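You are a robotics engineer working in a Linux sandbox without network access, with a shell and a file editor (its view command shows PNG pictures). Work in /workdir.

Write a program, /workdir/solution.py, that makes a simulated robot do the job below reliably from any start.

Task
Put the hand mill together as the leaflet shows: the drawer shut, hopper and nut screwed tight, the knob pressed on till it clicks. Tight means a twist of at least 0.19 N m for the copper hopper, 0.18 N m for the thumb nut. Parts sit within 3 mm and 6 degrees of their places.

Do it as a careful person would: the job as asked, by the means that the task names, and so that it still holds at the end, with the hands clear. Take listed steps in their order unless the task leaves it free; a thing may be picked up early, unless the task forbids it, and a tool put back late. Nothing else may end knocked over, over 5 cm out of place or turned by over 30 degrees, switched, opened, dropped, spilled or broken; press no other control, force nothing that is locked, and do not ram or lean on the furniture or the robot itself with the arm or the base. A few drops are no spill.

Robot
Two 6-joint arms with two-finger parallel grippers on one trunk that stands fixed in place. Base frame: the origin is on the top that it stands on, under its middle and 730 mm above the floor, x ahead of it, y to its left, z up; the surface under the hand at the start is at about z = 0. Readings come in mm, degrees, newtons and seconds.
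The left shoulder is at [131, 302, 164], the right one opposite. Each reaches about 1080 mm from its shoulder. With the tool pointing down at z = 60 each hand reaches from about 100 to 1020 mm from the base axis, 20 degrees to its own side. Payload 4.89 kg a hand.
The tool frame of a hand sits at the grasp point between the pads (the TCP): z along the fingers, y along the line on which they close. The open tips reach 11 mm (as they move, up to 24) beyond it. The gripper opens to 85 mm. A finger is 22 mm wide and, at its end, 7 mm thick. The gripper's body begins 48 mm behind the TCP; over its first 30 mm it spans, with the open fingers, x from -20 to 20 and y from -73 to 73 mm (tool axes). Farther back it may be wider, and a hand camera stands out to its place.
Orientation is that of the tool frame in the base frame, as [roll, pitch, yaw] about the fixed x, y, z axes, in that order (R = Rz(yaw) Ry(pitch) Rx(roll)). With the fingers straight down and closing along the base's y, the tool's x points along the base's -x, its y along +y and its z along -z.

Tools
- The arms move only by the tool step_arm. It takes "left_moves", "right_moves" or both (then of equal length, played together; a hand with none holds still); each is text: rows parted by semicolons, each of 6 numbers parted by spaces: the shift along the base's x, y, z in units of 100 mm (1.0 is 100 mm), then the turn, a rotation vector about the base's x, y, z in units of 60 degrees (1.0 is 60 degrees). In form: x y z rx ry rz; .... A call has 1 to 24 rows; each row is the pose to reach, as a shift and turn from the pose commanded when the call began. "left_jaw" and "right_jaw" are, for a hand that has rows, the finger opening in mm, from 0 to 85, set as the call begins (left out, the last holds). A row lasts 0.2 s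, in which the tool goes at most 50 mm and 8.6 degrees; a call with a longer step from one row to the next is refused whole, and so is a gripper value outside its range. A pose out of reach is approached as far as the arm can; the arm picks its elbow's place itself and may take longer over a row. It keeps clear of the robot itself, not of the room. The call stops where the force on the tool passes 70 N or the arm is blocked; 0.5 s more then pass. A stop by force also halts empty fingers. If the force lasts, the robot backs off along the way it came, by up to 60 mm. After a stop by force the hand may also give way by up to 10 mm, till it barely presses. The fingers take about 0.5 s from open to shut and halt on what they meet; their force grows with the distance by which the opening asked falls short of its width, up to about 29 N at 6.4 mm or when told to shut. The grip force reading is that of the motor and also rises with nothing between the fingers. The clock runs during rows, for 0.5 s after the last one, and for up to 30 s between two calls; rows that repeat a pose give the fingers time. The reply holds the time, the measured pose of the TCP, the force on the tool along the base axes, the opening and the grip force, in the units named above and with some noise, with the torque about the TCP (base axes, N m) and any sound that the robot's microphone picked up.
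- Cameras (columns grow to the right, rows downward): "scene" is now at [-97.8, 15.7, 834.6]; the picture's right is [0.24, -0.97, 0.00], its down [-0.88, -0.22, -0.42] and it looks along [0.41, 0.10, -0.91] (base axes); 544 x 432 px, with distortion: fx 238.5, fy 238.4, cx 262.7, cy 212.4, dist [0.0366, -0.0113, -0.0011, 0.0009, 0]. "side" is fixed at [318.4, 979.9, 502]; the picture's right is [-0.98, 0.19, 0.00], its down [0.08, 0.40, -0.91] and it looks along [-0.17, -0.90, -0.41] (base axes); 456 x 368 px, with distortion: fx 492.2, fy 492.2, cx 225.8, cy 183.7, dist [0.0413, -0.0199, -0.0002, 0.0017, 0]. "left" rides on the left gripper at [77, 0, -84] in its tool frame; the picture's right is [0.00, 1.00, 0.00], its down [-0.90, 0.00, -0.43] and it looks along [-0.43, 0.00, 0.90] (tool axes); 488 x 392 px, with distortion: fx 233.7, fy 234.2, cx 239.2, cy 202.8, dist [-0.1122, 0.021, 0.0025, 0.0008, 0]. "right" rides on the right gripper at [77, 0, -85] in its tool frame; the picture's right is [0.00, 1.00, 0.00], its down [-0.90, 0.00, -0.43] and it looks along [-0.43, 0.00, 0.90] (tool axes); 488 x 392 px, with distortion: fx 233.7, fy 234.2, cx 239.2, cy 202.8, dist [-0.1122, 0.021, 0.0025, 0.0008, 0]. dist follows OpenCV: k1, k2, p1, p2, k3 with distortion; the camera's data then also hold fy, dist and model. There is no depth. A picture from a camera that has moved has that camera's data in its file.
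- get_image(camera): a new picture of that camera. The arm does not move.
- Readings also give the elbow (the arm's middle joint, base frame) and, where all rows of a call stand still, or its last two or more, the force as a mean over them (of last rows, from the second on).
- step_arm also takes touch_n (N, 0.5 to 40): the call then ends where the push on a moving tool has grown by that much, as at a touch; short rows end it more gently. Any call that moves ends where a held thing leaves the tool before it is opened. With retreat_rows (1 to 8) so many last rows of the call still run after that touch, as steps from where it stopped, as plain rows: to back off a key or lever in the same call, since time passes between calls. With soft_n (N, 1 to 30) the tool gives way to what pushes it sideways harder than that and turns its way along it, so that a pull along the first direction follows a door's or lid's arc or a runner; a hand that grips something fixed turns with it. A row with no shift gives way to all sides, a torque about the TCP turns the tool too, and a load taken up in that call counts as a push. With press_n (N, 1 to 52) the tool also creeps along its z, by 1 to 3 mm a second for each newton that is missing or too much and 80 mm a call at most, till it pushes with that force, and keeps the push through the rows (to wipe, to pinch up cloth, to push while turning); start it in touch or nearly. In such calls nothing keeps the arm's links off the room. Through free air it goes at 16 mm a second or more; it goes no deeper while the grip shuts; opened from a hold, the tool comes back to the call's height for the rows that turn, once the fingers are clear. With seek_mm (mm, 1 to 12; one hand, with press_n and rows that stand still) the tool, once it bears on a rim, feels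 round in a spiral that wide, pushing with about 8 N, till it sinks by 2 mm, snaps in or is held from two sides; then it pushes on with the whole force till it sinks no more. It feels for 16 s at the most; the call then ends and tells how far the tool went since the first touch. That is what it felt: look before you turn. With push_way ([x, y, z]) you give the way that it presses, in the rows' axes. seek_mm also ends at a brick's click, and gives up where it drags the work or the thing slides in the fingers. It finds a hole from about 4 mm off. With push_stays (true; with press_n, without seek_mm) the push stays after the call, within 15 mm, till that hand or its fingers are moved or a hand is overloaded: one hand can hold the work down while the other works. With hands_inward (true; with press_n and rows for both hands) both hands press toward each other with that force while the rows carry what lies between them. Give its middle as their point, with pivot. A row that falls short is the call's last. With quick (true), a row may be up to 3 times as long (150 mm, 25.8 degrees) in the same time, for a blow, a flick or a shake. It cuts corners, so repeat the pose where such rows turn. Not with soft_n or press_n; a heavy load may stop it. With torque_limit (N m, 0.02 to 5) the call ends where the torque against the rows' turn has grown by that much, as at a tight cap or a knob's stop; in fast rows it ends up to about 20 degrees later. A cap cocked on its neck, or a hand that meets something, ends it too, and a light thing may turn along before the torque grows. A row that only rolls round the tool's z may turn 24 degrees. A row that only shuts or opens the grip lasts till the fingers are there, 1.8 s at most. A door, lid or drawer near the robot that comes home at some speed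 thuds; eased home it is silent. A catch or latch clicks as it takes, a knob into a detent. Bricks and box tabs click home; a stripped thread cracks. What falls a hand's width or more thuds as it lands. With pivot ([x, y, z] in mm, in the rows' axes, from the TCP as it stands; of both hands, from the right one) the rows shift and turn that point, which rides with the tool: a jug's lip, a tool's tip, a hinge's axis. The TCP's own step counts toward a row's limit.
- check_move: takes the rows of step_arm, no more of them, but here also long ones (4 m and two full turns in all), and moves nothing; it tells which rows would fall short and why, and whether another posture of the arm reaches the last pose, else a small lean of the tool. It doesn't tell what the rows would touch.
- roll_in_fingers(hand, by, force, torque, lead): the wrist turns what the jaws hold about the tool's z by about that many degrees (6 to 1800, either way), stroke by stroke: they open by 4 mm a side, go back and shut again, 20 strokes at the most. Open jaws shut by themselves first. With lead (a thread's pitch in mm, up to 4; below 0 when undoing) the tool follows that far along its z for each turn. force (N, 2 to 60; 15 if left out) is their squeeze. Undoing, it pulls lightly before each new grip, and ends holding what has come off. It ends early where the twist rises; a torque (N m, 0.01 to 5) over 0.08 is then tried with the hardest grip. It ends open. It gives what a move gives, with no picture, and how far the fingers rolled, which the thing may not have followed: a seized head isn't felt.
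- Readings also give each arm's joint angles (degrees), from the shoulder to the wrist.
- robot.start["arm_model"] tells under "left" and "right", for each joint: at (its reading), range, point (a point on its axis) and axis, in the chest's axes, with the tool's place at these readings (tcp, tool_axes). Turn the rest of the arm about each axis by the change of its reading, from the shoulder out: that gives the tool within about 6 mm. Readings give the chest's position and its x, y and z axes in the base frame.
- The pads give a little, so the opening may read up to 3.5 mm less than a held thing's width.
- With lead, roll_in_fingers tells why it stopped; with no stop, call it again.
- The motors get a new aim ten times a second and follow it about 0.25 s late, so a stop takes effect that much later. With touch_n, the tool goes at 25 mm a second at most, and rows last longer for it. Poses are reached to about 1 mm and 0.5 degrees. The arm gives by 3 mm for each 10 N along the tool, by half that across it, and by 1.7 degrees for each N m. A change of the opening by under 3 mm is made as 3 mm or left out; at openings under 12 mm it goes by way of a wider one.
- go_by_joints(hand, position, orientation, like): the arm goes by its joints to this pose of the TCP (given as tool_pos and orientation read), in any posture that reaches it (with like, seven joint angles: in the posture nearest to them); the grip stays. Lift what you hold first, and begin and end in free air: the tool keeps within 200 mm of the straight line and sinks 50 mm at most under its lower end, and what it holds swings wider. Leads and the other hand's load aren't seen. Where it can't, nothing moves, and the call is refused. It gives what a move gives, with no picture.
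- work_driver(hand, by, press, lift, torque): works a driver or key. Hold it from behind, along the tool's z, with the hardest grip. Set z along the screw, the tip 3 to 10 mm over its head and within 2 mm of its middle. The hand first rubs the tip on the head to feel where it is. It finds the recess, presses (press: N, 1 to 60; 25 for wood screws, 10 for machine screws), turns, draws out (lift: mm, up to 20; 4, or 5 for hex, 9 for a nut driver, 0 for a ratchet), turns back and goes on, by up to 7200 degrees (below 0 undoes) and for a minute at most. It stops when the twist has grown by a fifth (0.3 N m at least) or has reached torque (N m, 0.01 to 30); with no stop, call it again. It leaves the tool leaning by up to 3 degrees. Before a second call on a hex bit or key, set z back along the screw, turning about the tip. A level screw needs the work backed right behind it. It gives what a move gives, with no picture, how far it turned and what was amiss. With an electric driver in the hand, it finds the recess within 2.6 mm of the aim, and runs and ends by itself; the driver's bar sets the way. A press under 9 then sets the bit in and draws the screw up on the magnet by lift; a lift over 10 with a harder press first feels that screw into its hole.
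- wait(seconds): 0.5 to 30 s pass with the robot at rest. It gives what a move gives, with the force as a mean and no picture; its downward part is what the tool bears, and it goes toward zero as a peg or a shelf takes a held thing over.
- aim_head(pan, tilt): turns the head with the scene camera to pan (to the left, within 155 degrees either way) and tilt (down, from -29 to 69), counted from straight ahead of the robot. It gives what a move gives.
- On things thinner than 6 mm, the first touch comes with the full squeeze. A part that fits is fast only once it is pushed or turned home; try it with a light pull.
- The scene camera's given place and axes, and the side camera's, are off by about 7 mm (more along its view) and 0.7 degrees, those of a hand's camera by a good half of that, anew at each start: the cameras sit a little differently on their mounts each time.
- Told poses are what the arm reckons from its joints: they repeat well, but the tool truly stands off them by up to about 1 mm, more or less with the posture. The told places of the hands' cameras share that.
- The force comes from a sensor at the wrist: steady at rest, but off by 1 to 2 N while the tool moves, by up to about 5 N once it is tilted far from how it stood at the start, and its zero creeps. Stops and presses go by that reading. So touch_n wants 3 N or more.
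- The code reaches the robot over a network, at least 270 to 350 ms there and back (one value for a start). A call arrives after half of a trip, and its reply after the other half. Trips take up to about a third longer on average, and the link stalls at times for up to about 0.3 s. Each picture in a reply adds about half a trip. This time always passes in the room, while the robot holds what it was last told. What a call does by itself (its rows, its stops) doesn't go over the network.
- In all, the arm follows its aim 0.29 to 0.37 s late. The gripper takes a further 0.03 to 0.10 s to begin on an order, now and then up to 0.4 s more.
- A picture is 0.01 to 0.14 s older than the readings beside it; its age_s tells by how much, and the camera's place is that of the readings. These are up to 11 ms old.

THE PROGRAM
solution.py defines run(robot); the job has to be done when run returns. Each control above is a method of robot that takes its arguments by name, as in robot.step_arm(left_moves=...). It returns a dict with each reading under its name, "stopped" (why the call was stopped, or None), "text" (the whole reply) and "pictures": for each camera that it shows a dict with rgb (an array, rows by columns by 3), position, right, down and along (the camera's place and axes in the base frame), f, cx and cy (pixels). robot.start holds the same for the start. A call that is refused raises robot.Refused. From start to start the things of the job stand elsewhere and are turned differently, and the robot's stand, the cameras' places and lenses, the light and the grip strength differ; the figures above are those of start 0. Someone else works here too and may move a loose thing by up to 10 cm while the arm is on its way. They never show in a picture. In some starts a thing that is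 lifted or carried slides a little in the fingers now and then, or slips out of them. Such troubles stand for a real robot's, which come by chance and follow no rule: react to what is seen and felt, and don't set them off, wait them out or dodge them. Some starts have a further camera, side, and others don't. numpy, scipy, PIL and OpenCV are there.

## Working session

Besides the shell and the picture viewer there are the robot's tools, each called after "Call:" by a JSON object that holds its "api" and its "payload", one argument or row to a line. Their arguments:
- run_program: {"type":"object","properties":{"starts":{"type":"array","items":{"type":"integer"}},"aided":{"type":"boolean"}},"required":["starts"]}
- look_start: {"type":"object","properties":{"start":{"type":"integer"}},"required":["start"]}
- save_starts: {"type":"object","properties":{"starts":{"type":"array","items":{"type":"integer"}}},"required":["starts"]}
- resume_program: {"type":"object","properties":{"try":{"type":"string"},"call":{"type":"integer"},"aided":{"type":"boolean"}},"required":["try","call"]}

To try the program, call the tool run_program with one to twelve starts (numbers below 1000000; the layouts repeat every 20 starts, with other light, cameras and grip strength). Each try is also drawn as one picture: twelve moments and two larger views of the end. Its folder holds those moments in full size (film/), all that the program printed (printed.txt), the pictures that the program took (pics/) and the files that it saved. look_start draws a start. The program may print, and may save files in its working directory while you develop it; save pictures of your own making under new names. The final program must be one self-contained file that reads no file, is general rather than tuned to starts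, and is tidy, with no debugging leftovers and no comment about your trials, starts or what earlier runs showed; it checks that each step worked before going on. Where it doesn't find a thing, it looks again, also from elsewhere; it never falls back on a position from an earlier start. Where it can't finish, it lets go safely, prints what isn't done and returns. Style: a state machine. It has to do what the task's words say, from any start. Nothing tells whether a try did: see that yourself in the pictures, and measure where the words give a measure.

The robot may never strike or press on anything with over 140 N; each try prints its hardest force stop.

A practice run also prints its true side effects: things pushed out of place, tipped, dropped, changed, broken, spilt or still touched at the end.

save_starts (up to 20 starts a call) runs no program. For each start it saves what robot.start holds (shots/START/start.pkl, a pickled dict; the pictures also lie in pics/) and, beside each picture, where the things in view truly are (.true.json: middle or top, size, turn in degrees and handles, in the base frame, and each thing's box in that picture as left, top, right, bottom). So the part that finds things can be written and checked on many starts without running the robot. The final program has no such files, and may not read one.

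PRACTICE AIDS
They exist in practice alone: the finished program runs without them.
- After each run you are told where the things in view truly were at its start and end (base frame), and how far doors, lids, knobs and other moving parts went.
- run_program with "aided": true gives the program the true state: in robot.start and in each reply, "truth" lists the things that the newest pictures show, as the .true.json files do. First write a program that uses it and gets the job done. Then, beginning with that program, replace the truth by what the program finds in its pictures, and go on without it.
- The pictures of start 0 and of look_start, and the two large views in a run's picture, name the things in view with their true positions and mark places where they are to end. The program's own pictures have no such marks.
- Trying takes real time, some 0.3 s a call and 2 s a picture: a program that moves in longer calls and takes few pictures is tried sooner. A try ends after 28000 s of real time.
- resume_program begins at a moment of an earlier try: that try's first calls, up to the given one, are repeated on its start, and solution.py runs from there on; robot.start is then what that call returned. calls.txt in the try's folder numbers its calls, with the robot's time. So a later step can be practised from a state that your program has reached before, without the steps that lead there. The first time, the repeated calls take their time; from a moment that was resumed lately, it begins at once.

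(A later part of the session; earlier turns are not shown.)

View /workdir/runs/062_start141/film.png

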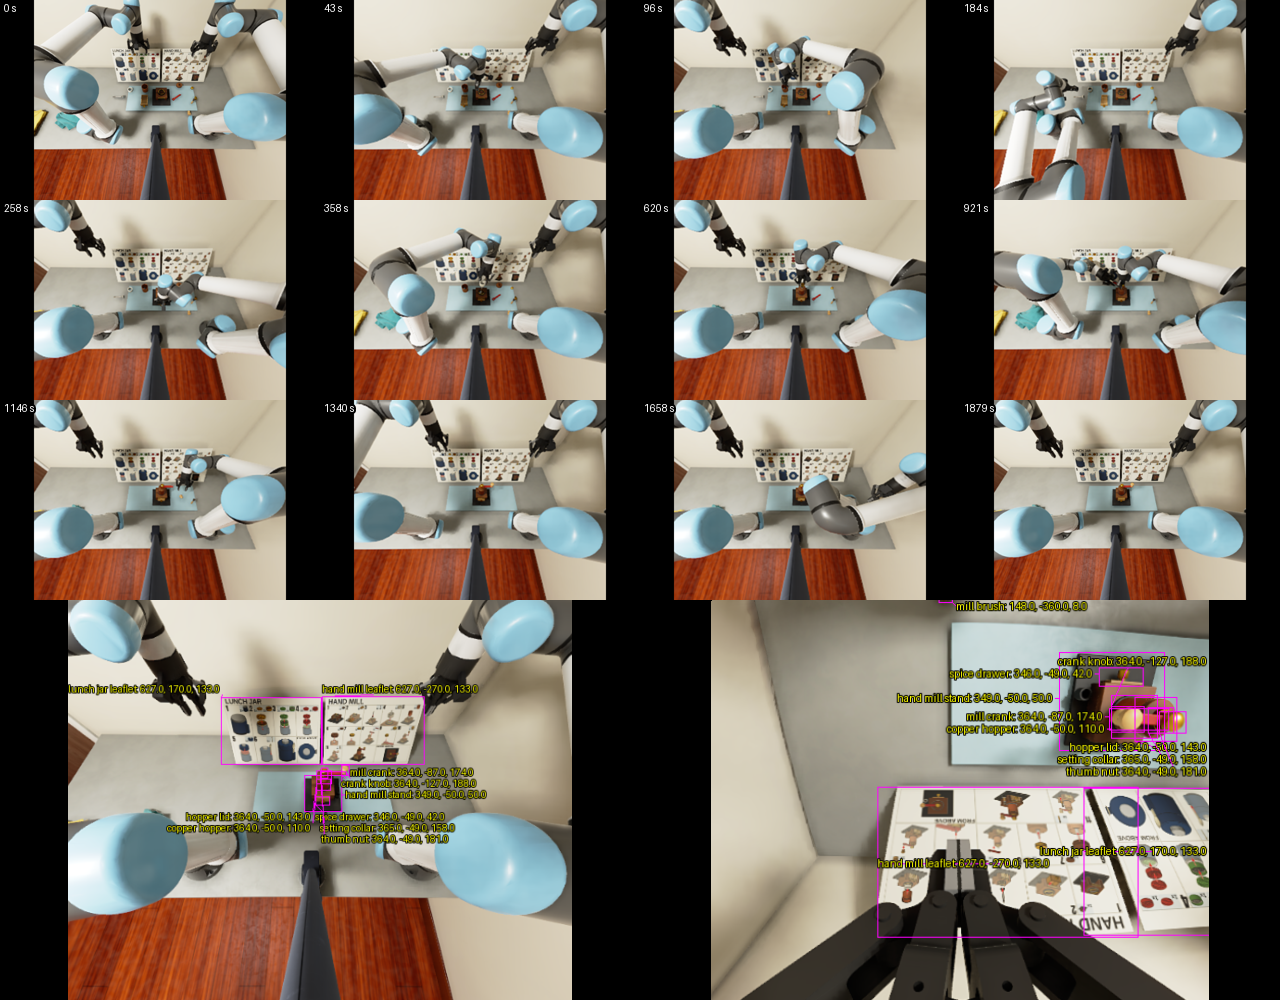

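```bash
cd /workdir; cat src/55_bench.py
```

```text
# ======================================================================================
# The bench: what is known of the table and the mill, and the looks that keep it true.
# ======================================================================================

def pointing(place, yaw=0.0, lean=0.0):
    """A tool pose with the fingers down, turned by `yaw`, then leant so that the camera's side rises."""
    return shift(place) @ turn(Z * yaw) @ turn(Y * (180 + lean))


def viewpoint(target, yaw, lean, away):
    """The tool pose at which the camera sees a target from this far, well clear of the fingers."""
    T = pointing((0, 0, 0), yaw, lean)
    return shift(target - carry(T @ CAMERA @ turn(X * 14), Z * away)) @ T


def block(xs, ys, zs, at=None):
    """A space that the arms keep out of while it is not known what stands there."""
    return Model(Box(BACKDROP, xs, ys, zs, at))


class Bench:
    # Where the left hand looks from; the right one mirrors it.
    # Overviews: x, y, z, yaw. Sweeps: x and y from the board's middle, yaw, lean. The others: yaw, lean.
    OVERVIEWS = ((330, 260, 420, 0), (360, 170, 480, 25), (300, 330, 470, -30))
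    SWEEPS = ((50, 330, 0, 0), (-60, 330, 90, 0), (-190, 100, -30, 10), (-100, 290, -150, 5))
    ROUND_VIEWS = ((-150, 0), (-80, -30), (0, -25), (80, 0), (-60, 30))
    SIDES, STEEP_SIDES = ((-110, -15), (0, -20), (110, -15)), ((-100, 25), (0, -20), (100, 25))
    FIRM = ('spindle', 'ring', 'hopper', 'lid', 'collar')   # parts that mark the mill's axis once they are in
    # How stiffly the mill holds a part, along and about the part's axes, where it is not just free to rise.
    PLAY = {'drawer': (3, 0.01, 100, 100, 100, 3), 'crank': (30, 30, 0.3, 10, 0.5, 0.01),
            'knob': (3, 3, 0.1, 3, 3, 100), 'brush': (10, 10, 0.1, 0.3, 0.3, 100)}

    def __init__(self, rig):
        self.rig = rig
        self.seated = []      # names of the parts that are in the mill
        self.proof = {}       # per loose part, the views that show it as it lies
        self.studied = set()  # (part, arm) where that arm has seen it from close by
        self.ground = None

    # ---- What is known ----

    def pose(self, name):
        return self.rig.things[name][1]

    def middle(self, name):
        return carry(self.pose(name), self.rig.things[name][0].middle)

    def others(self, *names):
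        """All known things but the named ones, and the parts in the hands."""
        held = [(arm.load.part.model, arm.pose @ arm.load.hold) for arm in self.rig.arms if arm.load]
        return held + [placed for name, placed in self.rig.things.items()
                       if name not in names and not name.startswith('unseen')]

    def note(self, part, T, views=(), seated=False):
        self.forget(part)
        self.rig.things.pop(f'unseen {part.name}', None)
        self.rig.things[part.name], self.proof[part] = (part.model, T), list(views)
        self.seated += [part.name] * seated

    def forget(self, part):
        if part.name in self.rig.things:
            self.rig.last_seen[part] = self.middle(part.name)
            del self.rig.things[part.name]
        self.seated = [name for name in self.seated if name != part.name]
        self.studied -= {(part, arm) for arm in self.rig.arms}

    def doubt(self, part):
        """Have a part looked for anew. Till it is found, the arms keep clear of where it was."""
        if part.name in self.rig.things:
            self.rig.things[f'unseen {part.name}'] = self.rig.things[part.name]
            self.forget(part)

    def doubt_around(self, place, reach):
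        """Have the loose parts near a place looked for anew."""
        for part in PARTS.values():
            if part.name in self.rig.things.keys() - self.seated and norm(self.middle(part.name) - place) < reach:
                self.doubt(part)

    def crank_turn(self):
        """Which way the crank points, in the stand's frame."""
        return bearing((inverse(self.pose('stand')) @ self.pose('crank'))[:3, 0])

    def seat(self, part, spin=0.0):
        """Where a part belongs. The knob's seat goes round with the crank."""
        around = self.crank_turn() if part.name == 'knob' and 'crank' in self.seated else 0.0
        return self.pose('stand') @ turn(Z * around) @ shift(part.seat) @ turn(Z * spin)

    def entry(self, part, spin=0.0):
        """A part's poses on its way out of the mill."""
        return [shift(self.pose('stand')[:3, :3] @ offset) @ self.seat(part, spin) for offset in part.entry]

    def off_seat(self, part):
        """By how much a part in the mill misses its seat, in mm and in degrees of tilt."""
        T, seat = self.pose(part.name), self.seat(part)
        return norm(place_of(T) - place_of(seat)), angle_between(T[:3, 2], Z)

    def map_ground(self):
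        middle = place_of(self.pose('board'))[:2]
        supports = [self.rig.things[name] for name in ('board', 'stand', *self.seated)]
        supports += [(LEAFLET, T) for model, T in self.rig.things.values() if model is EASEL]
        self.ground = Ground(middle - (360, 600), middle + (300, 600), supports)

    # ---- Looking ----

    def look_at(self, arm, target, yaw, lean, away):
        """A list with one view of the target, from as near to the wanted side as the arm gets; else empty."""
        self.rig.employ(arm)
        changes = itertools.product((0, 30, 60), (0, -20, 20, -40, 40), (0, -10, 10, 25))
        for farther, turned, leant in sorted(changes, key=lambda c: c[0] / 30 + abs(c[1]) / 20 + abs(c[2]) / 10):
            T = viewpoint(target, yaw + turned, lean + leant, away + farther)
            posture = arm.linkage.posture(T)
            if posture is not None and self.rig.arm_room(arm, posture)[0] > 0 and self.rig.gets_to(arm, T):
                return [arm.look()]
        return []

    def look_around(self, target, away, arms=None, sides=SIDES):
        """Views of a target from several sides, by the first arm that gets more than one."""
        views, turned = [], self.rig.chance.uniform(-20, 20)
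        for arm in arms or self.rig.nearer_first(target):
            for yaw, lean in sides:
                views += self.look_at(arm, target, yaw + turned, lean, away)
            if len(views) > 1:
                break
        return views

    def look_over(self, arm, scatter=0.0):
        """Views of the arm's half of the table."""
        views, mirror = [], -arm.side
        for x, y, yaw, lean in self.SWEEPS + self.rig.chance.normal(size=(4, 4)) * scatter * (1, 1, 1, 0.2):
            views += self.look_at(arm, carry(self.pose('board'), (x, y * mirror, -BOARD_TOP)), yaw * mirror, lean, 330)
        return views

    def scan_board(self, model, yaws, place, reach, views, blockers=()):
        """The best sighting of a big thing that stands on the board near a place."""
        board = Ground(place[:2] - 300, place[:2] + 300, [self.rig.things['board']])
        return scan_upright(model, yaws, place, reach, views, board, blockers)

    # ---- The first survey ----

    def survey(self):
        """Find board, stand, leaflets and parts, and calibrate both hand cameras on the way."""
        things, views = self.rig.things, []
        things['unseen parts'] = block((215, 900), (-900, 900), (0, 130)), np.eye(4)
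        things['unseen back'] = block((480, 900), (-900, 900), (0, 270)), np.eye(4)
        self.find_board_and_stand()
        for arm in self.rig.arms:
            views += self.look_over(arm)
            for yaw, lean in self.ROUND_VIEWS:
                views += self.look_at(arm, self.middle('stand'), -yaw * arm.side, lean, 245)
            self.calibrate(arm, [view for view in views if view.mount is arm.mount])
        things['board'] = BOARD, fit(BOARD, self.pose('board'), views, (8, 5, 3, 2), UPRIGHT, self.others('board'))
        self.find_leaflets(views)
        self.find(list(PARTS.values()), views)
        del things['unseen parts']

    def find_board_and_stand(self):
        rig, views = self.rig, []
        for x, y, z, yaw in rig.chance.permutation(self.OVERVIEWS) if 'stand' in rig.things else self.OVERVIEWS:
            for arm in rig.arms:
                rig.travel(arm, pointing((x, -y * arm.side, z), -yaw * arm.side))
            views += [arm.look() for arm in rig.arms]
            board = scan_upright(BOARD, range(-12, 13, 3), 300 * X, 260, views, Ground((0, 0), (9, 9), []))
            ground = Ground((-120, -600), (700, 600), [(BOARD, board.pose)])
            stand = scan_upright(STAND, range(0, 360, 10), place_of(board.pose), 130, views, ground)
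            if min(board.score, stand.score) > 0.15:
                break
        else:
            raise Hitch('the board with the stand is not to be seen')
        rig.things.update(board=(BOARD, board.pose), stand=(STAND, stand.pose))
        for arm, view in zip(rig.arms, views[-2:]):
            arm.cast += colour_cast(board.pose, view)
        rig.things['unseen back'] = block((0, 150), (-540, 540), (0, 305), shift(160, 0, 0) @ turn(30 * Y)), board.pose
        x, y, _ = place_of(board.pose)
        rig.bounds[:, 1], rig.bounds[1, 0] = (y - 640, y + 690), x + 365

    def calibrate(self, arm, views):
        """Find how the hand's camera sits on its mount, from views of the stand from all sides and of the fingers."""
        stand = self.pose('stand')
        views = [view for view in views if len(Trace(view, STAND, stand).points) > 60]
        yaws = bearing(stand[:3, 0]) + np.arange(0, 360, 90)   # from afar, its sides are easily taken for each other
        stand = self.scan_board(STAND, yaws, carry(stand, STAND.middle), 45, views).pose
        stand = fit(STAND, stand, views, (12, 10, 8, 6, 4, 3), UPRIGHT, mount=arm.mount)
        stand = best_of(judged(STAND, stand @ turn(Z * spin), views) for spin in range(0, 360, 90)).pose
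        stand = fit(STAND, stand, views, (6, 4, 3, 2, 2), UPRIGHT, mount=arm.mount, marks=PAD_SIDES)
        if len(views) < 3 or judged(STAND, stand, views).score < 0.35:
            arm.mount[:] = np.eye(4)
            raise Hitch(f'the {arm.name} camera could not be calibrated')
        self.rig.things['stand'] = STAND, stand

    def find_leaflets(self, views):
        """Once both are found, they take the place of the space kept free for them."""
        ledge, found = Ground((0, 0), (9, 9), [(block((-9, 99), (-9, 99), (0, LEAFLET.low[2])), np.eye(4))]), {}
        for side in (-1, 1):
            place = carry(self.pose('board'), (250, 240 * side, 0))
            chosen = best_views(views, place + (-50, 0, 60), 150, [], 5)
            leaflet = scan_upright(LEAFLET, range(-9, 10, 3), place, 90, chosen, ledge)
            if leaflet.score > 0.2:
                found[f'leaflet {side}'] = EASEL, leaflet.pose
        self.rig.things.update(found)
        if len(found) == 2:
            del self.rig.things['unseen back']

    # ---- Loose parts ----

    def find(self, parts, views=()):
        """Look for parts in the given views, round where they were last, then all over the table, and again."""
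        def batches():
            yield views
            for part in [part for part in parts if part in self.rig.last_seen and len(parts) < 3]:
                yield self.look_around(self.rig.last_seen[part] * (1, 1, 0) + 20 * Z, 310)
            for scatter in (0, 40, 60):
                for arm in self.rig.arms:
                    yield self.look_over(arm, scatter) + self.look_around(self.middle('stand'), 300, [arm])

        self.map_ground()
        search = Search(self.ground, self.others())
        for batch in filter(None, batches()):
            search.add_views(batch)
            for part, sighting in search.find([part for part in parts if part.name not in self.rig.things]).items():
                if sighting.score > search.LIKELY:
                    self.note(part, sighting.pose, sighting.views)
                    doubtful = sighting.score <= search.SURE or sighting.pose[2, 2] < 0.9 or part in self.rig.last_seen
                    if doubtful and self.study(part, search=search):
                        search.add_things([self.rig.things[part.name]])
            if all(part.name in self.rig.things for part in parts):
                return
        raise Hitch('not to be seen: ' + ', '.join(part.name for part in parts if part.name not in self.rig.things))

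    def study(self, part, arm=None, search=None):
        """Look at a loose part from close by and from several sides; returns whether it is there."""
        place = self.middle(part.name)
        views = self.look_around(place, 195, arm and [arm])
        close = Search(self.ground, self.others(part.name))
        close.add_views(views)
        refitted = fit(part.model, self.pose(part.name), views, (8, 5, 3, 2, 2), None, close.known)
        sighting = best_of([close.at(part, place, ways_to_lie(part)), close.settled(part, refitted, views)])
        if search:
            search.add_views(views)
        if views and sighting.score < 0.3:
            self.forget(part)
            return False
        if part.name == 'hopper':   # only its ribs tell its ends apart; if they don't show, it lies as was thought
            as_thought = sighting.pose[:3, 2] @ self.pose(part.name)[:3, 2]
            if rib_score(part.model, sighting.pose, views, close.known) + 0.15 * as_thought < 0.5:
                sighting.pose = part.flipped(sighting.pose)
        if views:
            self.note(part, sighting.pose, views)
        for name, (model, T) in self.rig.things.items():
            if model is EASEL:   # a leaflet that the part seems to cut into stands farther back than was thought
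                overlap = -distance(*self.rig.things[part.name], model, T, reach=0)
                self.rig.things[name] = model, T @ shift(1.2 * overlap, 0, 0)
        self.studied |= {(part, other) for other in self.rig.arms
                         if other is arm or any(view.mount is other.mount for view in views)}
        return True

    def refit(self, part, view):
        """Correct a part's pose by a new view; returns whether it still lies about where it did."""
        T, blockers = self.pose(part.name), self.others(part.name)
        views = [view] + [old for old in self.proof[part] if old.mount is view.mount]
        stiffness = UPRIGHT if self.ground.bears_flat(part, T) else np.eye(6) * 0.3
        T = fit(part.model, T, views, (8, 5, 3, 2, 2), stiffness, blockers)
        in_sight = len(Trace(view, part.model, T, blockers).points) > 15
        if in_sight and judged(part.model, T, [view], blockers).score < 0.2:
            self.forget(part)
            return False
        self.rig.things[part.name] = part.model, T
        return True

    def refit_load(self, arm, view):
        """Correct the held part's pose in the hand: it may have slid down between the pads, and a long one swung."""
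        load, arm.load = arm.load, None
        hand, model, blockers = arm.pose, load.part.model, self.others()
        arm.load = load
        T, pads, y = hand @ load.hold, carry(hand, (0, 0, fingertip(arm.gap) - 6)), hand[:3, 1]
        axes = frame(pads, y * y[2] - Z, np.cross(Z, y))   # its z is the way down between the pads

        def sighting(start, reaches, play):
            stiffness = stiffness_in(axes, play, axes[:3, :3].T @ (pads - carry(start, model.middle)))
            return judged(model, fit(model, start, [view], reaches, stiffness, blockers), [view], blockers)

        slid = [sighting(shift(axes[:3, 2] * by) @ T, (3, 2, 2), (20, 200, 2, 100, 20, 100)) for by in (2, 4, 6, 8)]
        if model.radius > 35:
            slides = np.array([(x, 0, z) for x in range(-6, 7, 3) for z in range(0, 25, 3)]) @ axes[:3, :3].T
            choices = [(turn_about(pads, y * swing) @ T, slides) for swing in range(-30, 31, 10)]
            loose = (0.5, 200, 0.1, 100, 0.05, 100)
            slid += [sighting(T, (16, 12, 8, 5, 3, 2, 2), loose)]
            slid += [sighting(start, (6, 4, 2, 2), loose) for start in likeliest(model, choices, [view], blockers, 3)]
        for found in slid:   # the greater the change, the more plainly the picture has to show it
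            moved, turned = apart(found.pose, T, model.middle)
            found.score = (found.score - 0.07 - 0.007 * moved - 0.005 * turned) * (found.score > 0.45)
        load.hold = inverse(hand) @ best_of([sighting(T, (5, 3, 2, 2), (20, 200, 40, 100, 2, 100))] + slid).pose

    # ---- The mill ----

    def mill(self):
        """The stand with the parts that mark its axis, as one model, and everything else."""
        names, stand = ['stand'] + [name for name in self.seated if name in self.FIRM], self.pose('stand')
        model = joined(*((self.rig.things[name][0], inverse(stand) @ self.pose(name)) for name in names))
        return model, self.others(*names)

    def move_mill(self, stand):
        change = stand @ inverse(self.pose('stand'))
        for name in ['stand'] + self.seated:
            self.rig.things[name] = self.rig.things[name][0], change @ self.pose(name)

    def refit_mill(self, arm, views):
        """Correct the mill's pose. If it is not where it was, look for it; returns whether the views held."""
        model, blockers = self.mill()
        fitted = fit(model, self.pose('stand'), views, (7, 4, 3, 2, 2), UPRIGHT, blockers)
        found = judged(model, fitted, views, blockers)
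        if found.score > 0.25:
            self.move_mill(found.pose)
            return True
        place, yaw = self.middle('stand'), round(bearing(self.pose('stand')[:3, 0]))
        views = self.look_around(place, 360, [arm])
        blockers = self.others('stand', *self.seated)
        found = self.scan_board(model, range(yaw - 60, yaw + 61, 10), place, 130, views, blockers)
        if found.score < 0.25:
            raise Hitch('the mill is not to be seen')
        self.move_mill(found.pose)
        self.map_ground()
        return False

    def sight_in_mill(self, part, views):
        """Look for a part on its way into its seat. If it is there, note how it sits and return True.

        How far in it is, is taken as it was felt unless the views clearly show otherwise.
        """
        model, seat, blockers = part.model, self.seat(part), self.others(part.name)
        way, free = seat[:3, :3] @ unit(part.entry[1]), np.array(self.PLAY.get(part.name, (30, 30, 0.1, 3, 3, 100)))
        held = np.r_[np.maximum(free[:3], 30 * abs(unit(part.entry[1]))), free[3:]]
        shifts, turns = np.arange(-2.0, norm(part.entry[1]) + 4, 2)[:, None] * way, [np.eye(4)]
        if part.name == 'crank':
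            turns = [turn(Z * spin) @ turn(Y * droop) for spin in range(0, 360, 4) for droop in (0, 7)]
            shifts, free = (0 * shifts[:1], held) if 'nut' in self.seated else (shifts, free)

        def sighting(T, play):
            T = fit(model, T, views, (5, 3, 2, 2), stiffness_in(T, play, -model.middle), blockers)
            return judged(model, T, views, blockers)

        choices = [(seat @ R, shifts) for R in turns]
        found = best_of(sighting(T, free) for T in likeliest(model, choices, views, blockers))
        if part.name in self.seated:
            T = self.pose(part.name).copy()
            T[:3, 3] = place_of(seat) + way * max((place_of(T) - place_of(seat)) @ way, 0)
            felt, found = sighting(T, held), best_of([found, sighting(T, free)])
            found = found if found.score > max(felt.score + 0.08, 0.25) else felt
        if found.score > 0.2:
            self.note(part, found.pose, views, seated=True)
        return found.score > 0.2
```

```bash
cd /workdir; cat src/60_grasps.py
```

```text
# ======================================================================================
# Planning: how a part can be taken where it lies, and set down where it is wanted.
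# ======================================================================================

@dataclass(frozen=True, eq=False)
class Grip:
    """The hand's pose in a part's frame; for a round part, but for a turn about its axis."""
    pose: np.ndarray
    width: float
    cost: float


@functools.cache
def grips(part, hold):
    """The grips in which the pads cover enough of a hold, and meet nothing wider.

    The pads reach by `bite` beyond the point that they take. A leaning hand may take it off their middle,
    so that their lower corners stay off the ground.
    """
    line, tip, found = np.linspace(Z * hold.span[0], Z * hold.span[1], 41), fingertip(hold.width), []
    length, yaws = hold.span[1] - hold.span[0], (0,) if part.round else (0, 180)
    centred = [(bite, 0) for bite in (12, 8, 4, 1, -2)]
    cornered = [(bite, side * off) for bite, off in ((7, 4), (3, 4), (6, 7), (3, 7)) for side in (-1, 1)]
    pads = np.array(list(itertools.product(np.linspace(-1, 1, 7) * (7 if part.round else 12.5),
                                           np.array([-1, 1]) * (hold.width / 2 + 0.8),
                                           np.linspace(tip - PAD_LENGTH, tip, 14))))
    for (rank, height), yaw, lean in itertools.product(enumerate(hold.heights), yaws, range(-180, 180, 10)):
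        for bite, off in centred + cornered * (lean % 90 != 0):
            pose = pointing(Z * height, yaw, lean) @ shift(off, 0, bite - tip)
            x, _, z = carry(inverse(pose), line).T
            share = min(((abs(x) < 9.5) & (z < tip) & (z > tip - PAD_LENGTH)).mean() * length / min(length, 18), 1)
            pose = hold.at @ pose
            if (share > 0.5 and part.model.gap(carry(pose, pads)).min() > 0
                    and distance(gripper(int(hold.width) + 12), pose, part.model, np.eye(4), reach=3) > 2):
                cost = 2 * rank + 15 * (1 - share) + 0.1 * (12 - bite) + 0.3 * abs(off)
                found.append(Grip(pose, hold.width, cost + 4 * (hold is not part.holds[0])))
    return found


@dataclass
class Goal:
    """Where a part is to go: its poses where it is let go, at the mouth of its fit, and in free air."""
    path: list
    cost: float = 0.0
    spin: float = None   # its turn in the seat; None for a place on the table

    def steps(self):
        return sampled(self.path, 30)


@dataclass
class Taking:
    arm: Arm
    load: Load
    opening: float
    clear: np.ndarray    # the hand's poses: in free air before the grip,
    pose: np.ndarray     # at the grip,
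    lifted: np.ndarray   # and in free air after it
    goal: Goal = None    # where the part can be brought in this grip
    aside: list = None   # all its goals on the table, if it is not bound for its seat


@dataclass
class Stance:
    """A stroke of an empty hand, and the pose in free air from which it begins."""
    arm: Arm
    stroke: list
    clear: np.ndarray
    choice: object = None


def slant_cost(poses, camera_down):
    """What it costs that hands are not upright, `camera_down` times as much if the camera sinks; may be infinite."""
    rise, sideways, down = np.clip(poses[:, 2, :3] * (1, 1, -1), -1, 1).T
    tilt, roll = np.degrees(np.arccos(down)), np.degrees(np.arcsin(abs(sideways)))
    cost = (tilt / 16 + (tilt / 25) ** 2) * np.where(rise > 0, 1, camera_down) + 0.3 * roll
    return np.where((tilt > 66) | (roll > 28), np.inf, cost)


def first_found(results):
    """The first result that is not None; the later ones are not worked out."""
    return next(filter(None, results), None)


def without_spin(part, T, like):
    """A round part's pose, turned about its axis to agree with another."""
    return frame(place_of(T), T[:3, 2], like[:3, 0]) if part.round else T


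def upward(T):
    """The ways in which a hand may lift its load, best first."""
    return Z, unit(Z - T[:3, 2]), -T[:3, 2]


def sampled(poses, step=12.0):
    """A path through these poses in short steps."""
    return [blend(A, B, share) for A, B in zip(poses, poses[1:])
            for share in np.linspace(0, 1, int(max(apart(A, B)) / step) + 2)[:-1]] + [poses[-1]]


def swept_hand(gap):
    """The space that a hand at this opening sweeps as it rolls."""
    hull = gripper(gap).hull
    levels = np.linspace(hull[:, 2].min(), hull[:, 2].max(), 17)
    radii = [np.hypot(*hull[abs(hull[:, 2] - z) < 8, :2].T).max() for z in levels]
    return Model(Lathe(BLACK, [(0, levels[0])] + list(zip(radii, levels)) + [(0, levels[-1])]))


class Planner:
    RELEASE = 14   # by how much the fingers open to let go
    NEARBY = 40    # a loose part as near as this to a hand's way may be what bars it
    BERTH = 2.5    # the least distance of a hand from things that it has no business with

    def __init__(self, bench):
        self.bench, self.rig = bench, bench.rig
        self.near = set()   # the loose things that the hand has business with
        self.whim = 0.0     # how much chance adds to costs, so that what failed is next tried otherwise

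    def vary(self):
        self.whim = min(self.whim + 1.5, 8)

    def cheapest_first(self, offers):
        """Sorts tuples that begin with a cost."""
        return sorted(offers, key=lambda offer: offer[0] + self.whim * self.rig.chance.random())

    def reachable(self, arm, T, whole=False, load=None):
        posture = arm.linkage.posture(T)
        return posture is not None and self.rig.arm_room(arm, posture, self.rig.other(arm).waiting, whole, load)[0] >= 0

    def fits(self, model, T, margin, berth=-np.inf, among=None):
        """Whether a placed model keeps its distance from the table and from all things."""
        near = {'board', 'stand', *self.bench.seated, *self.near}
        for name in self.rig.things if among is None else among:
            least = margin if name in near else max(margin, berth)
            if distance(model, T, *self.rig.things[name], reach=max(least, 0) + 0.1) < least:
                return False
        return carry(T, model.hull)[:, 2].min() >= margin

    def hand_fits(self, arm, T, gap, margin=1.2):
        return self.fits(gripper(round(gap)), T, margin, self.BERTH) and self.reachable(arm, T)

    def way_out(self, arm, T, gap, load=None, least=50.0, ways=None):
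        """A pose in free air that a straight line from T leads to; None if there is none."""
        back, y, start = -T[:3, 2], T[:3, 1], arm.linkage.posture(T)
        for way in () if start is None else ways or (unit(back + 0.5 * (Z - y * y[2])), back, Z):
            for length in np.arange(10.0, 230.0, 12.0):
                pose = shift(way * length) @ T
                if (not self.hand_fits(arm, pose, gap, min(length / 10, 4))
                        or abs(arm.linkage.posture(pose) - start).max() > 60
                        or load and not self.fits(load.part.model, pose @ load.hold, -2.5)):
                    break
                if length >= least and self.reachable(arm, pose, whole=True, load=load):
                    return pose
        return None

    def stroke_fits(self, arm, stroke, gap):
        postures = [arm.linkage.posture(T) for T in stroke]
        return (all(q is not None for q in postures) and abs(np.diff(postures, axis=0)).max(initial=0) < 40
                and all(self.hand_fits(arm, T, gap) for T in stroke))

    def stance(self, choices, gap, arms=None):
        """The easiest of these (cost, stroke, choice) for an empty hand at this opening; None if none goes."""
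        offers = [(cost + max(strains), Stance(arm, stroke, None, choice))
                  for cost, stroke, choice in choices for arm in arms or self.rig.arms
                  for strains in [[arm.strain(T) for T in (stroke[0], stroke[-1])]] if None not in strains]
        for _, stance in self.cheapest_first(offers):
            arm, stroke = stance.arm, stance.stroke
            if self.stroke_fits(arm, stroke, gap) and self.way_out(arm, stroke[-1], gap) is not None:
                stance.clear = self.way_out(arm, stroke[0], gap, least=65)
                if stance.clear is not None:
                    return stance
        return None

    # ---- Goals ----

    def seat_goals(self, part, favourite=None):
        """A part's ways into its seat. Spins far from a favourite one cost more."""
        if part.name == 'drawer':
            return [Goal(self.bench.entry(part), 0.0, 0.0)]
        best = favourite or 0.0
        costs = {'crank': lambda off: abs(wrapped(off)) / 3, 'knob': lambda off: abs(wrapped(off, 180)) / 15}
        return [Goal(self.bench.entry(part, best + off), costs.get(part.name, lambda off: 0)(off), best + off)
                for off in range(0, 360, 15)]

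    def free_goals(self, part, rests, near, spared=()):
        """Ways to set a part down in these rests, at roomy places on the board, away from the `spared` spaces."""
        grid = [(x, y, BOARD_TOP) for x in range(-80, 81, 20) for y in range(-260, 261, 20)]
        places, drawer, model = carry(self.bench.pose('board'), grid), PARTS['drawer'], part.model
        taken = [placed for name, placed in self.rig.things.items() if name not in ('board', part.name)]
        taken += [(drawer.model, T) for T in self.bench.entry(drawer) if 'drawer' not in self.bench.seated]
        room = np.min([thing.gap(carry(inverse(T), places + Z * height)) - model.radius - margin
                       for spaces, margin in ((taken, 0), (spared, self.NEARBY))
                       for thing, T in spaces for height in (10, 40, 70)], axis=0)
        worth = np.minimum(room, 75) - np.linalg.norm(places - near, axis=1) / 15 - 50 * (room < 12)
        worth[room < 12 - model.radius / 2] = -np.inf
        goals = []
        for rank in range(4):
            if np.isfinite(worth[best := worth.argmax()]):
                worth[np.linalg.norm(places - places[best], axis=1) < 70] = -np.inf
                for rest, yaw in itertools.product(rests, range(0, 360, 30)):
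                    R = turn(Z * yaw) @ turn(rest)
                    T = shift(places[best] - np.r_[carry(R, model.middle)[:2], carry(R, model.hull)[:, 2].min()]) @ R
                    if room[best] > 12 or all(distance(model, T, *placed) > 12 for placed in taken):
                        goals.append(Goal([shift(0, 0, up) @ T for up in (0, 6, 40)], 2 * rank + 6 * (room[best] < 12)))
        return goals

    def any_goals(self, arm):
        """Ways to get a load out of the hand; if the fingers would meet the board first, they end a little over it."""
        part = arm.load.part
        goals = self.free_goals(part, part.rests[:2], place_of(arm.pose))
        for hover in (0, 4, 10, 18):
            raised = [Goal([shift(0, 0, hover) @ T for T in goal.path], goal.cost) for goal in goals]
            if raised and self.placing(arm, arm.load, raised):
                return raised
        raise Hitch(f'there is no place to put the {part.name} down')

    # ---- Moves ----

    def ranked(self, arm, load, options, camera_down):
        """Of (cost, the part's poses, item), the first dozen items that a quick test doesn't rule out."""
        hands = np.array([poses for _, poses, _ in options]) @ inverse(load.hold)
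        costs = [cost for cost, _, _ in options] + slant_cost(hands[:, 0], camera_down)
        hull = np.vstack([gripper(round(load.width + more)).hull[more % 3::23] for more in (0, 8)])
        points = carry_all(hands.reshape(-1, 4, 4), hull).reshape(len(options), -1, 3)
        free = np.isfinite(costs) & (points[..., 2].min(1) > 1)
        for name, (model, T) in self.rig.things.items():
            if name != load.part.name and free.any():
                free[free] = model.gap_within(carry(inverse(T), points[free]), 1).min(1) >= 1
        offers = [(costs[k] + strain, k) for k in np.flatnonzero(free)
                  if (strain := arm.strain(hands[k, 0])) is not None]
        return itertools.islice((options[k][2] for _, k in self.cheapest_first(offers)
                                 if self.reachable(arm, hands[k, 0]) and self.reachable(arm, hands[k, -1])), 12)

    def taking(self, arm, load, P, berth):
        """How the hand gets round a part that lies at P, and lifts it; None if it can't."""
        part, T = load.part, P @ inverse(load.hold)
        width, without = load.width, {part.name: None}
        for opening in (width + 22, width + self.RELEASE, width + 8):
            if self.fits(gripper(round(opening)), T, 1.2, berth):
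                with self.rig.supposing(**without):
                    closes = self.hand_fits(arm, T, width)
                    lifted = self.way_out(arm, T, width, load, ways=upward(T)) if closes else None
                clear = None if lifted is None else self.way_out(arm, T, opening, least=70)
                if clear is not None:
                    return Taking(arm, load, opening, clear, T, lifted)
        return None

    def giving(self, arm, load, goal):
        """The pose in free air from which the hand can bring its load to a goal and leave; None if none."""
        part, width = load.part, load.width
        stroke = sampled([T @ inverse(load.hold) for T in goal.path])
        with self.rig.supposing(**{part.name: None}):
            loose = [name for name in self.rig.things if name not in ('board', 'stand', *self.bench.seated)]
            if not (self.stroke_fits(arm, stroke, width)
                    and all(self.fits(part.model, shift(0, 0, 3) @ T @ load.hold, 2.5, among=loose) for T in stroke)):
                return None
            clear = self.way_out(arm, stroke[-1], width, load, least=0, ways=upward(stroke[-1]))
        with self.rig.supposing(**{part.name: (part.model, goal.path[0])}):
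            gap = width + self.RELEASE
            opens = clear is not None and self.hand_fits(arm, stroke[0], gap)
            return clear if opens and self.way_out(arm, stroke[0], gap) is not None else None

    def placing(self, arm, load, goals):
        """The cheapest goal to which the hand can bring its load, with the pose to begin from; None if none."""
        self.near = {load.part.name}
        for goal in self.ranked(arm, load, [(goal.cost, goal.steps, goal) for goal in goals], camera_down=2.0):
            clear = self.giving(arm, load, goal)
            if clear is not None:
                return goal, clear
        return None

    def least_slant(self, grip, poses, camera_down):
        """The least cost of a grip's slant among these poses of its part, where the fingertips are off the ground."""
        hands = poses @ grip.pose
        tips = carry_all(hands, np.array([(x, y * (grip.width / 2 + 7), fingertip(grip.width))
                                          for x in (-11, 11) for y in (-1, 1)]))
        model, board = self.rig.things['board']
        free = np.minimum(tips[..., 2], model.gap(carry(inverse(board), tips))).min(1) > 1.2
        return np.where(free, slant_cost(hands, camera_down), np.inf).min()

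    def move(self, part, goals):
        """The cheapest way to take a part such that it can be brought to one of the goals; None if none."""
        P, self.near = self.bench.pose(part.name), {part.name}
        starts = np.array([P @ turn(Z * spin) for spin in range(0, 360 if part.round else 1, 15)])
        ends, aside = np.array([goal.path[0] for goal in goals]), goals[0].spin is None
        axial = [name for name in self.bench.seated if name in Bench.FIRM and not aside and not any(part.seat[:2])]
        offers, cramped = [], None
        for grip in (grip for hold in (part.holds if aside else part.holds[:1]) for grip in grips(part, hold)):
            cost = grip.cost + self.least_slant(grip, starts, 1.0)
            if np.isfinite(cost) and np.isfinite(cost := cost + self.least_slant(grip, ends, 2.0)):
                offers += [(cost + max(P[1, 3] * arm.side + 50, 0) / 40, arm, grip) for arm in self.rig.arms]
        for cost, arm, grip in self.cheapest_first(offers):
            if cramped and cost > cramped[0] + 3:
                break
            if axial and not self.fits(gripper(round(grip.width)), ends[0] @ grip.pose, 1.2, among=axial):
                continue
            load = Load(part, inverse(grip.pose), grip.width)
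            spins = list(self.ranked(arm, load, [(0, [S], S) for S in starts], camera_down=1.0))
            placing = spins and self.placing(arm, load, goals)
            if not placing:
                continue
            for berth in (6.0,) if cramped else (6.0, self.BERTH):
                taking = first_found(self.taking(arm, load, S, berth) for S in spins)
                if taking:
                    taking.goal, taking.aside = placing[0], goals if aside else None
                    if berth > self.BERTH:
                        return taking
                    cramped = cost, taking
        return cramped and cramped[1]

    def shift_aside(self, part, rests, spared=(), useful=lambda pose: True):
        """Take a part to set it down in one of these rests, at a new pose that is `useful`; None if none goes."""
        def new(T):
            moved, turned = apart(without_spin(part, T, now), now, part.model.middle)
            return moved > 30 or turned > 15

        now = self.bench.pose(part.name)
        goals = self.free_goals(part, rests, self.bench.middle(part.name), spared)
        goals = [goal for goal in goals if new(goal.path[0])]
        while goals and (taking := self.move(part, goals)):
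            T = taking.goal.path[0]
            if useful(T):
                taking.goal.cost -= 20
                return taking
            goals = [goal for goal in goals if apart(without_spin(part, goal.path[0], T), T)[1] > 20]
        return None

    def advance(self, part, favourite, foresight):
        """Take a part for its seat, or else to set it down otherwise: with `foresight`, so that it can be seated."""
        def ready(T):
            with self.rig.supposing(**{part.name: (part.model, T)}):
                return self.move(part, self.seat_goals(part, favourite))

        turned = (part.rests[1], -part.rests[1]) if part.round else part.rests[1:2]
        if not foresight:
            self.vary()
            return self.shift_aside(part, part.rests[:1]) or self.shift_aside(part, turned)
        T = self.bench.pose(part.name)
        askew = part.blind and not self.bench.ground.bears_flat(part, T)   # its tilt is then not known well enough
        return (None if askew else ready(T)) or first_found(
            self.shift_aside(part, rests, useful=ready) for rests in (part.rests[:1], turned))

    def clear_away(self, loose, space, margin):
        """Take one of the loose parts that lie within a margin of a space, the nearest first, to set it aside."""
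        gaps = {part: min(distance(*placed, *self.rig.things[part.name], reach=margin) for placed in space)
                for part in loose}
        nearest = sorted((part for part in loose if gaps[part] < margin), key=gaps.get)
        return first_found(self.shift_aside(part, part.rests[:1], space) for part in nearest)

    def next_move(self, part, favourite=None):
        """The next move that brings a part nearer to its seat, be it to clear its way; None if there is none."""
        loose = [other for other in PARTS.values()
                 if other is not part and other.name in self.rig.things and other.name not in self.bench.seated]
        path = [(part.model, T) for T in sampled(self.bench.entry(part), 25)]

        def moves():
            yield self.clear_away(loose, path, 4)
            for foresight in (True, False):
                yield self.advance(part, favourite, foresight)
                with self.rig.supposing(**{other.name: None for other in loose}):
                    wish = self.advance(part, favourite, foresight)
                if wish:
                    hands = [(gripper(85), T) for T in (wish.pose, wish.clear, wish.lifted)]
                    yield self.clear_away(loose, path + hands, self.NEARBY)

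        return first_found(moves())

    def nudging(self, part):
        """A stance to work a part toward more room with closed fingers, pushed from behind or dragged by its top."""
        model, P, self.near = part.model, self.bench.pose(part.name), {part.name}
        hull, middle = carry(P, model.hull), self.bench.middle(part.name)
        top, offers = hull[hull[:, 2] > hull[:, 2].max() - 1].mean(0) - 2 * Z, []

        def worth(place):
            room = min(thing.gap(carry(inverse(T), [place + 50 * Z]))[0] for thing, T in self.rig.things.values())
            return min(room, 50) - norm(place - self.bench.middle('board')) / 15

        def stance(way, length):
            behind, strokes = middle - way * ((middle - hull) @ way).max(), []
            places = (0, behind - 14 * way), (1, behind - 24 * way), (4, top)
            for (cost, place), aside, lean, roll in itertools.product(places, (0, -9, 9), (0, 20, 35, 50), range(4)):
                T = pointing(place + aside * np.cross(Z, way), bearing(-way), -lean) @ turn(Z * 90 * roll)
                stroke = sampled([shift(by + T[:3, 2] * -fingertip(0)) @ T for by in (12 * Z, 0, length * way)], 13)
                if distance(gripper(0), stroke[0], model, P, reach=3) > 2:
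                    strokes.append((cost + abs(aside) / 3 + lean / 15, stroke, (length * way, place is top)))
            return self.stance(strokes, 0)

        with self.rig.supposing(**{part.name: None}):
            for way in map(heading, range(0, 360, 30)):
                length = max(itertools.takewhile(lambda by: self.fits(model, shift(way * by + 2 * Z) @ P, -0.5),
                                                 range(6, 61, 6)), default=0)
                if (gain := worth(middle + way * length) - worth(middle)) > 1:
                    offers.append((-gain / 4, way, length))
            return first_found(stance(way, length) for _, way, length in self.cheapest_first(offers))

    # ---- Work with empty hands; strokes are planned on the mill as it stands ----

    def upright_over(self, place, gap, yaws=range(0, 360, 15), arms=None):
        """A stance with the fingers straight down and their tips at a place."""
        return self.stance([(0, [pointing(place + Z * fingertip(gap), yaw)], yaw) for yaw in yaws], gap, arms)

    def fork(self, direction, radius, lean, side):
        """The hand's pose with its fingers on both sides of the crank's arm, leaning outward."""
        out = heading(direction)
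        pose = frame(out * radius + Z * 151, -out * np.sin(np.radians(lean)) - Z * np.cos(np.radians(lean)), out * side)
        return self.bench.pose('stand') @ pose @ shift(0, 0, 7 - fingertip(14))

    def holding(self, direction):
        """Stances to hold the crank still with one hand while the other rolls the nut; None if there are none."""
        nut, rig = PARTS['nut'], self.rig
        place, gap = place_of(self.bench.entry(nut)[0]) + 2.5 * Z, nut.width + 10
        sweep = {'sweep': (swept_hand(gap), pointing(place + Z * (fingertip(gap) - 3)))}
        for lean, holder in itertools.product((60, 68, 54), rig.nearer_first(place + 200 * self.outward(direction))):
            pose, roller = self.fork(direction, 58, lean, -1), rig.other(holder)
            with rig.supposing(crank=None):
                hold = self.stance([(0, [pose], lean)], 34, [holder])
            if hold and distance(gripper(18), pose, *sweep['sweep']) > 9:
                with holder.stationed(pose), rig.supposing(holder=(gripper(18), pose), nut=None):
                    roll = self.upright_over(place, gap, arms=[roller])
                if roll:
                    return hold, roll
        return None

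    def outward(self, direction):
        return self.bench.pose('stand')[:3, :3] @ heading(direction)

    def direction_to_hold(self):
        """A direction of the crank, in the stand's frame, in which it can be held even if it is a little off."""
        yaw = bearing(self.bench.pose('stand')[:3, 0])
        for slack, wanted in itertools.product((8, 0), (60, -60, 75, -75, 45, -45, 90, -90, 30, -30, 110, -110, 0)):
            if all(self.holding(wanted - yaw + off) for off in {-slack, slack}):
                return wanted - yaw
        return None
```

```bash
cd /workdir; cat src/50_motion.py
```

```text
# ======================================================================================
# Motion: the arms, the room that they have, and the paths that they take.
# ======================================================================================

JOINT_WEIGHTS = np.array([1, 1, 0.8, 0.5, 0.5, 0.3])
OUT_OF_REACH = 'out of reach'


class Hitch(Exception):
    """A step did not go as planned."""


@dataclass
class Load:
    """A part in a hand, with its pose in the tool frame and its width between the pads."""
    part: Part
    hold: np.ndarray
    width: float


class Arm:
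    """An arm with its hand: readings, the camera's mount and colour cast, the load, and moves along given poses."""

    def __init__(self, rig, name, side):
        self.rig, self.name, self.side = rig, name, side
        start = rig.robot.start
        chest = frame(start['chest position'], start['chest axes'][2], start['chest axes'][0])
        self.linkage = Linkage(start['arm_model'][name], chest, side)
        self.mount, self.cast = np.eye(4), 0.0
        self.load = None
        self.home = shift(420, -350 * side, 420) @ turn(180 * Y)
        self.waiting = self.linkage.posture(self.home)   # where it is counted on to be while the other arm works

    def reading(self, key):
        return np.array(self.rig.readings[f'{self.name}_{key}'], float)

    @property
    def pose(self):
        T = shift(self.reading('tool_pos'))
        T[:3, :3] = Rotation.from_euler('xyz', self.reading('orientation'), degrees=True).as_matrix()
        return T

    @property
    def posture(self):
        return self.reading('joint angles')[[0, 1, 3, 4, 5, 6]]

    @property
    def gap(self):
        return float(np.clip(self.reading('finger_gap'), 0, 85))

    def rows(self, poses):
        here = self.pose
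        return ';'.join(' '.join(f'{v:.5f}' for v in np.r_[(place_of(T) - place_of(here)) / 100,
                                                          turn_vector(T @ inverse(here)) / 60]) for T in poses)

    def follow(self, poses, jaw=None, **options):
        """Go through poses that lie a row apart; returns why the arm stopped early, or None."""
        if jaw is not None:
            options[f'{self.name}_jaw'] = float(np.clip(jaw, 0, 85))
        for first in range(0, len(poses), 20):
            rows = {f'{self.name}_moves': self.rows(poses[first:first + 20])}
            reply = self.rig.call('step_arm', **rows, **options)
            if self.load and ('left the tool' in reply['text'] or self.gap < self.load.width - 6):
                load, self.load = self.load, None
                self.rig.last_seen[load.part] = place_of(self.pose)
                self.stay(2, jaw=load.width + 8)
                raise Hitch(f'the {load.part.name} slipped out of the fingers')
            if reply['stopped'] or OUT_OF_REACH in reply['text']:
                return reply['stopped'] or OUT_OF_REACH
        return None

    def line(self, T, pace=25.0, **options):
        """Go straight to a pose, by about `pace` mm a row."""
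        here = self.pose
        count = max(norm(place_of(T) - place_of(here)) / pace, norm(turn_vector(T @ inverse(here))) / 6, 1)
        count = int(np.ceil(count))
        return self.follow([blend(here, T, (k + 1) / count) for k in range(count)], **options)

    def stay(self, rows=3, **options):
        return self.follow([self.pose] * rows, **options)

    def settle(self, T):
        """Go straight to a pose and take out what the arm misses it by."""
        for _ in range(3):
            stop = self.line(T, 10)
            if stop or norm(place_of(T) - place_of(self.pose)) < 0.25:
                break
        return stop

    def manages(self, poses):
        """Whether the robot itself reckons that the hand can go through these poses."""
        return 'fall short' not in self.rig.call('check_move', **{f'{self.name}_moves': self.rows(poses)})['text']

    def strain(self, T):
        """How awkward a pose is for this arm; None if it is out of reach."""
        posture = self.linkage.posture(T)
        if posture is None:
            return None
        _, _, elbow, _, bend, roll = posture
        return ((roll / 110) ** 2 + ((bend - 90) / 35) ** 2 + max(elbow - 140, 35 - elbow, 0) / 8
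                + max(T[1, 3] * self.side + 50, 0) / 80)

    @contextlib.contextmanager
    def stationed(self, T):
        """Count on this arm for a while to wait at a pose."""
        usual, self.waiting = self.waiting, self.linkage.posture(T)
        try:
            yield
        finally:
            self.waiting = usual

    def look(self):
        picture = self.rig.call('get_image', camera=self.name)['pictures'][self.name]
        return View(picture, self.pose, self.mount, self.screens(), self.cast)

    def screens(self):
        """What of the robot can stand in this hand's sight."""
        found = []
        for arm in self.rig.arms:
            links = arm.linkage
            far = links.owner < (5 if arm is self else 8)
            found += [(gripper(round(arm.gap)), arm.pose),
                      (Balls(links.balls(arm.posture)[0][0, far], links.radii[far] + 5), np.eye(4))]
        return found


class Rig:
    """The robot, and what is known to stand around it."""

    MARGIN = 10.0   # between the arms and things
    SAG = 15.0      # more than that under a load, which may slide down in the fingers

    def __init__(self, robot):
        self.robot, self.readings, self.reply = robot, dict(robot.start), robot.start
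        self.arms = [Arm(self, 'left', -1), Arm(self, 'right', 1)]
        self.things = {'pole': (POLE, np.eye(4))}
        self.things.update({f'{arm.name} foot': (FOOT, shift(arm.linkage.base * (1, 1, 0))) for arm in self.arms})
        self.bounds = np.array([(-1000.0, -600.0, 0.0), (650.0, 600.0, 1100.0)])
        self.leeway = 0.0     # by how much a stroke among things may cut into the robot's margins to itself
        self.chance = np.random.default_rng(0)
        self.heard = []
        self.last_seen = {}   # per part, where it was last known to be

    def call(self, control, **arguments):
        try:
            self.reply = getattr(self.robot, control)(**arguments)
        except self.robot.Refused as refusal:
            raise Hitch(f'{control} was refused: {refusal}')
        self.readings.update(self.reply)
        self.heard += [line for line in self.reply['text'].splitlines() if line.startswith('heard')]
        return self.reply

    @contextlib.contextmanager
    def supposing(self, **changes):
        """Reckon for a while with things placed otherwise; None leaves a thing out."""
        real = self.things
        self.things = {name: placed for name, placed in {**real, **changes}.items() if placed}
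        try:
            yield
        finally:
            self.things = real

    def other(self, arm):
        return self.arms[arm is self.arms[0]]

    def nearer_first(self, place):
        return sorted(self.arms, key=lambda arm: place[1] * arm.side)

    def employ(self, arm):
        """Have the other arm wait where it is counted on to be."""
        other = self.other(arm)
        if abs(other.posture - other.waiting).max() > 5:
            self.travel(other, other.linkage.poses(other.waiting)[0])

    def arm_room(self, arm, postures, partner=None, whole=True, load=None):
        """For each posture, by how much the arm stays outside all margins.

        `partner` is the other arm's posture. Unless `whole`, hand and load are left to closer checks.
        """
        links, other, load = arm.linkage, self.other(arm), load or arm.load
        balls, poses = links.balls(postures)
        others = other.linkage.balls(other.posture if partner is None else partner)[0]
        room = np.minimum(links.own_room(balls), links.mutual_room(balls, others, whole)) + self.leeway * (not whole)
        moving = (links.owner >= 2) & ((links.owner < 8) | whole)
        balls, radii = balls[:, moving], links.radii[moving]
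        if whole and load:
            hull = load.part.model.hull
            points = carry_all(poses, carry(load.hold, hull[::len(hull) // 40 + 1]))
            balls = np.hstack([balls, points, points - self.SAG * Z])
            radii = np.r_[radii, np.full(2 * points.shape[1], 4.0)]
        gaps = np.minimum(balls - self.bounds[0], self.bounds[1] - balls).min(-1)
        for model, T in self.things.values():
            gaps = np.minimum(gaps, model.gap_within(carry(inverse(T), balls), 100))
        return np.minimum(room, (gaps - radii).min(1) - self.MARGIN)

    def route(self, arm, goal, caution=0.0):
        """Postures from the present one to the goal, between which the joints can move evenly."""
        links, ends = arm.linkage, np.array([arm.posture, goal])
        rooms = np.minimum(self.arm_room(arm, ends), caution) - 2

        def advance(a, b):
            """The last free posture on the way from a to b. Only near the ends may it have as little room as they."""
            line = between(a, b, 1.0)
            least = [np.interp(np.linalg.norm((line - end) * JOINT_WEIGHTS, axis=1), (4, 20), (room, caution - 2))
                     for end, room in zip(ends, rooms)]
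            free = self.arm_room(arm, line) >= np.minimum(*least)
            free &= (abs(line[:, 4] - 90) < 72) & (line[:, 2] > 12)
            return b if free.all() else line[max(free.argmin() - 3, 0)]

        def grow(tree, aim):
            """Trees are lists of branches, each of which runs from the root to a tip."""
            branch = min(tree, key=lambda branch: norm((branch[-1] - aim) * JOINT_WEIGHTS))
            tree.append(branch + [advance(branch[-1], aim)])
            return tree[-1]

        if rooms[1] < -4:
            return None
        raised = [links.posture(shift(0, 0, up) @ T) for up in (60, 130, 220) for T in links.poses(ends)]
        aims = [goal] + [q for q in raised if q is not None]
        trees = [[[end]] for end in ends]
        for attempt in range(400):
            aim = aims[attempt] if attempt < len(aims) else np.clip(
                aims[self.chance.integers(len(aims))] + self.chance.normal(size=6) * 16 / JOINT_WEIGHTS,
                links.limits[:, 0] + 5, links.limits[:, 1] - 5)
            side = attempt // 2 % 2 if attempt >= len(aims) else max(attempt - 1, 0) % 2
            first = grow(trees[side], aim)
            second = grow(trees[1 - side], first[-1])
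            if second[-1] is first[-1]:
                path = first + second[-2::-1]
                return shortened(path[::-1] if side else path, lambda a, b: advance(a, b) is b)
        return None

    def gets_to(self, arm, T, jaw=None):
        """Take the hand through free air to a pose; returns False if there is no way.

        Where the robot shies from itself, the hand goes back a little, and a way with wider margins is tried.
        """
        goal = arm.linkage.posture(T)
        for caution in () if goal is None else (0, 15, 35):
            path = self.route(arm, goal, caution)
            if path is None:
                break
            poses = [arm.pose] + paced(arm.linkage, path, 30 if arm.load else 38) + [T]
            stop = arm.follow(poses[1:], jaw)
            if stop is None:
                return True
            reached = np.argmin([apart(pose, arm.pose)[0] + 5 * apart(pose, arm.pose)[1] for pose in poses])
            for pose in poses[max(reached - 2, 0):reached + 1][::-1]:
                arm.line(pose)
            if stop != OUT_OF_REACH:
                raise Hitch(f'the {arm.name} arm was stopped on its way: {stop}')
        return False

    def travel(self, arm, T, jaw=None):
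        if not self.gets_to(arm, T, jaw):
            raise Hitch(f'the {arm.name} arm finds no way')


def paced(linkage, path, pace):
    """The hand's poses along a path of postures, a row apart."""
    poses = linkage.poses(np.vstack([between(a, b, 0.2) for a, b in zip(path, path[1:])]))
    turns = Rotation.from_matrix(poses[1:, :3, :3] @ poses[:-1, :3, :3].transpose(0, 2, 1)).magnitude()
    steps = np.maximum(np.linalg.norm(np.diff(poses[:, :3, 3], axis=0), axis=1) / pace, np.degrees(turns) / 6.5)
    return list(poses[np.searchsorted(np.cumsum(steps), np.linspace(0, steps.sum(), int(steps.sum()) + 2)[1:-1])])


def between(a, b, step):
    return np.linspace(a, b, int(abs((b - a) * JOINT_WEIGHTS).max() / step) + 2)


def shortened(path, joins):
    """Cut the corners of a path wherever `joins` allows the direct way."""
    for _ in range(2):
        points = [q for a, b in zip(path, path[1:]) for q in np.linspace(a, b, 5)[:-1]] + [path[-1]]
        path, at = [points[0]], 0
        while at < len(points) - 1:
            at = next((k for k in range(len(points) - 1, at + 1, -1) if joins(points[at], points[k])), at + 1)
            path.append(points[at])
        path.reverse()
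    return path
```

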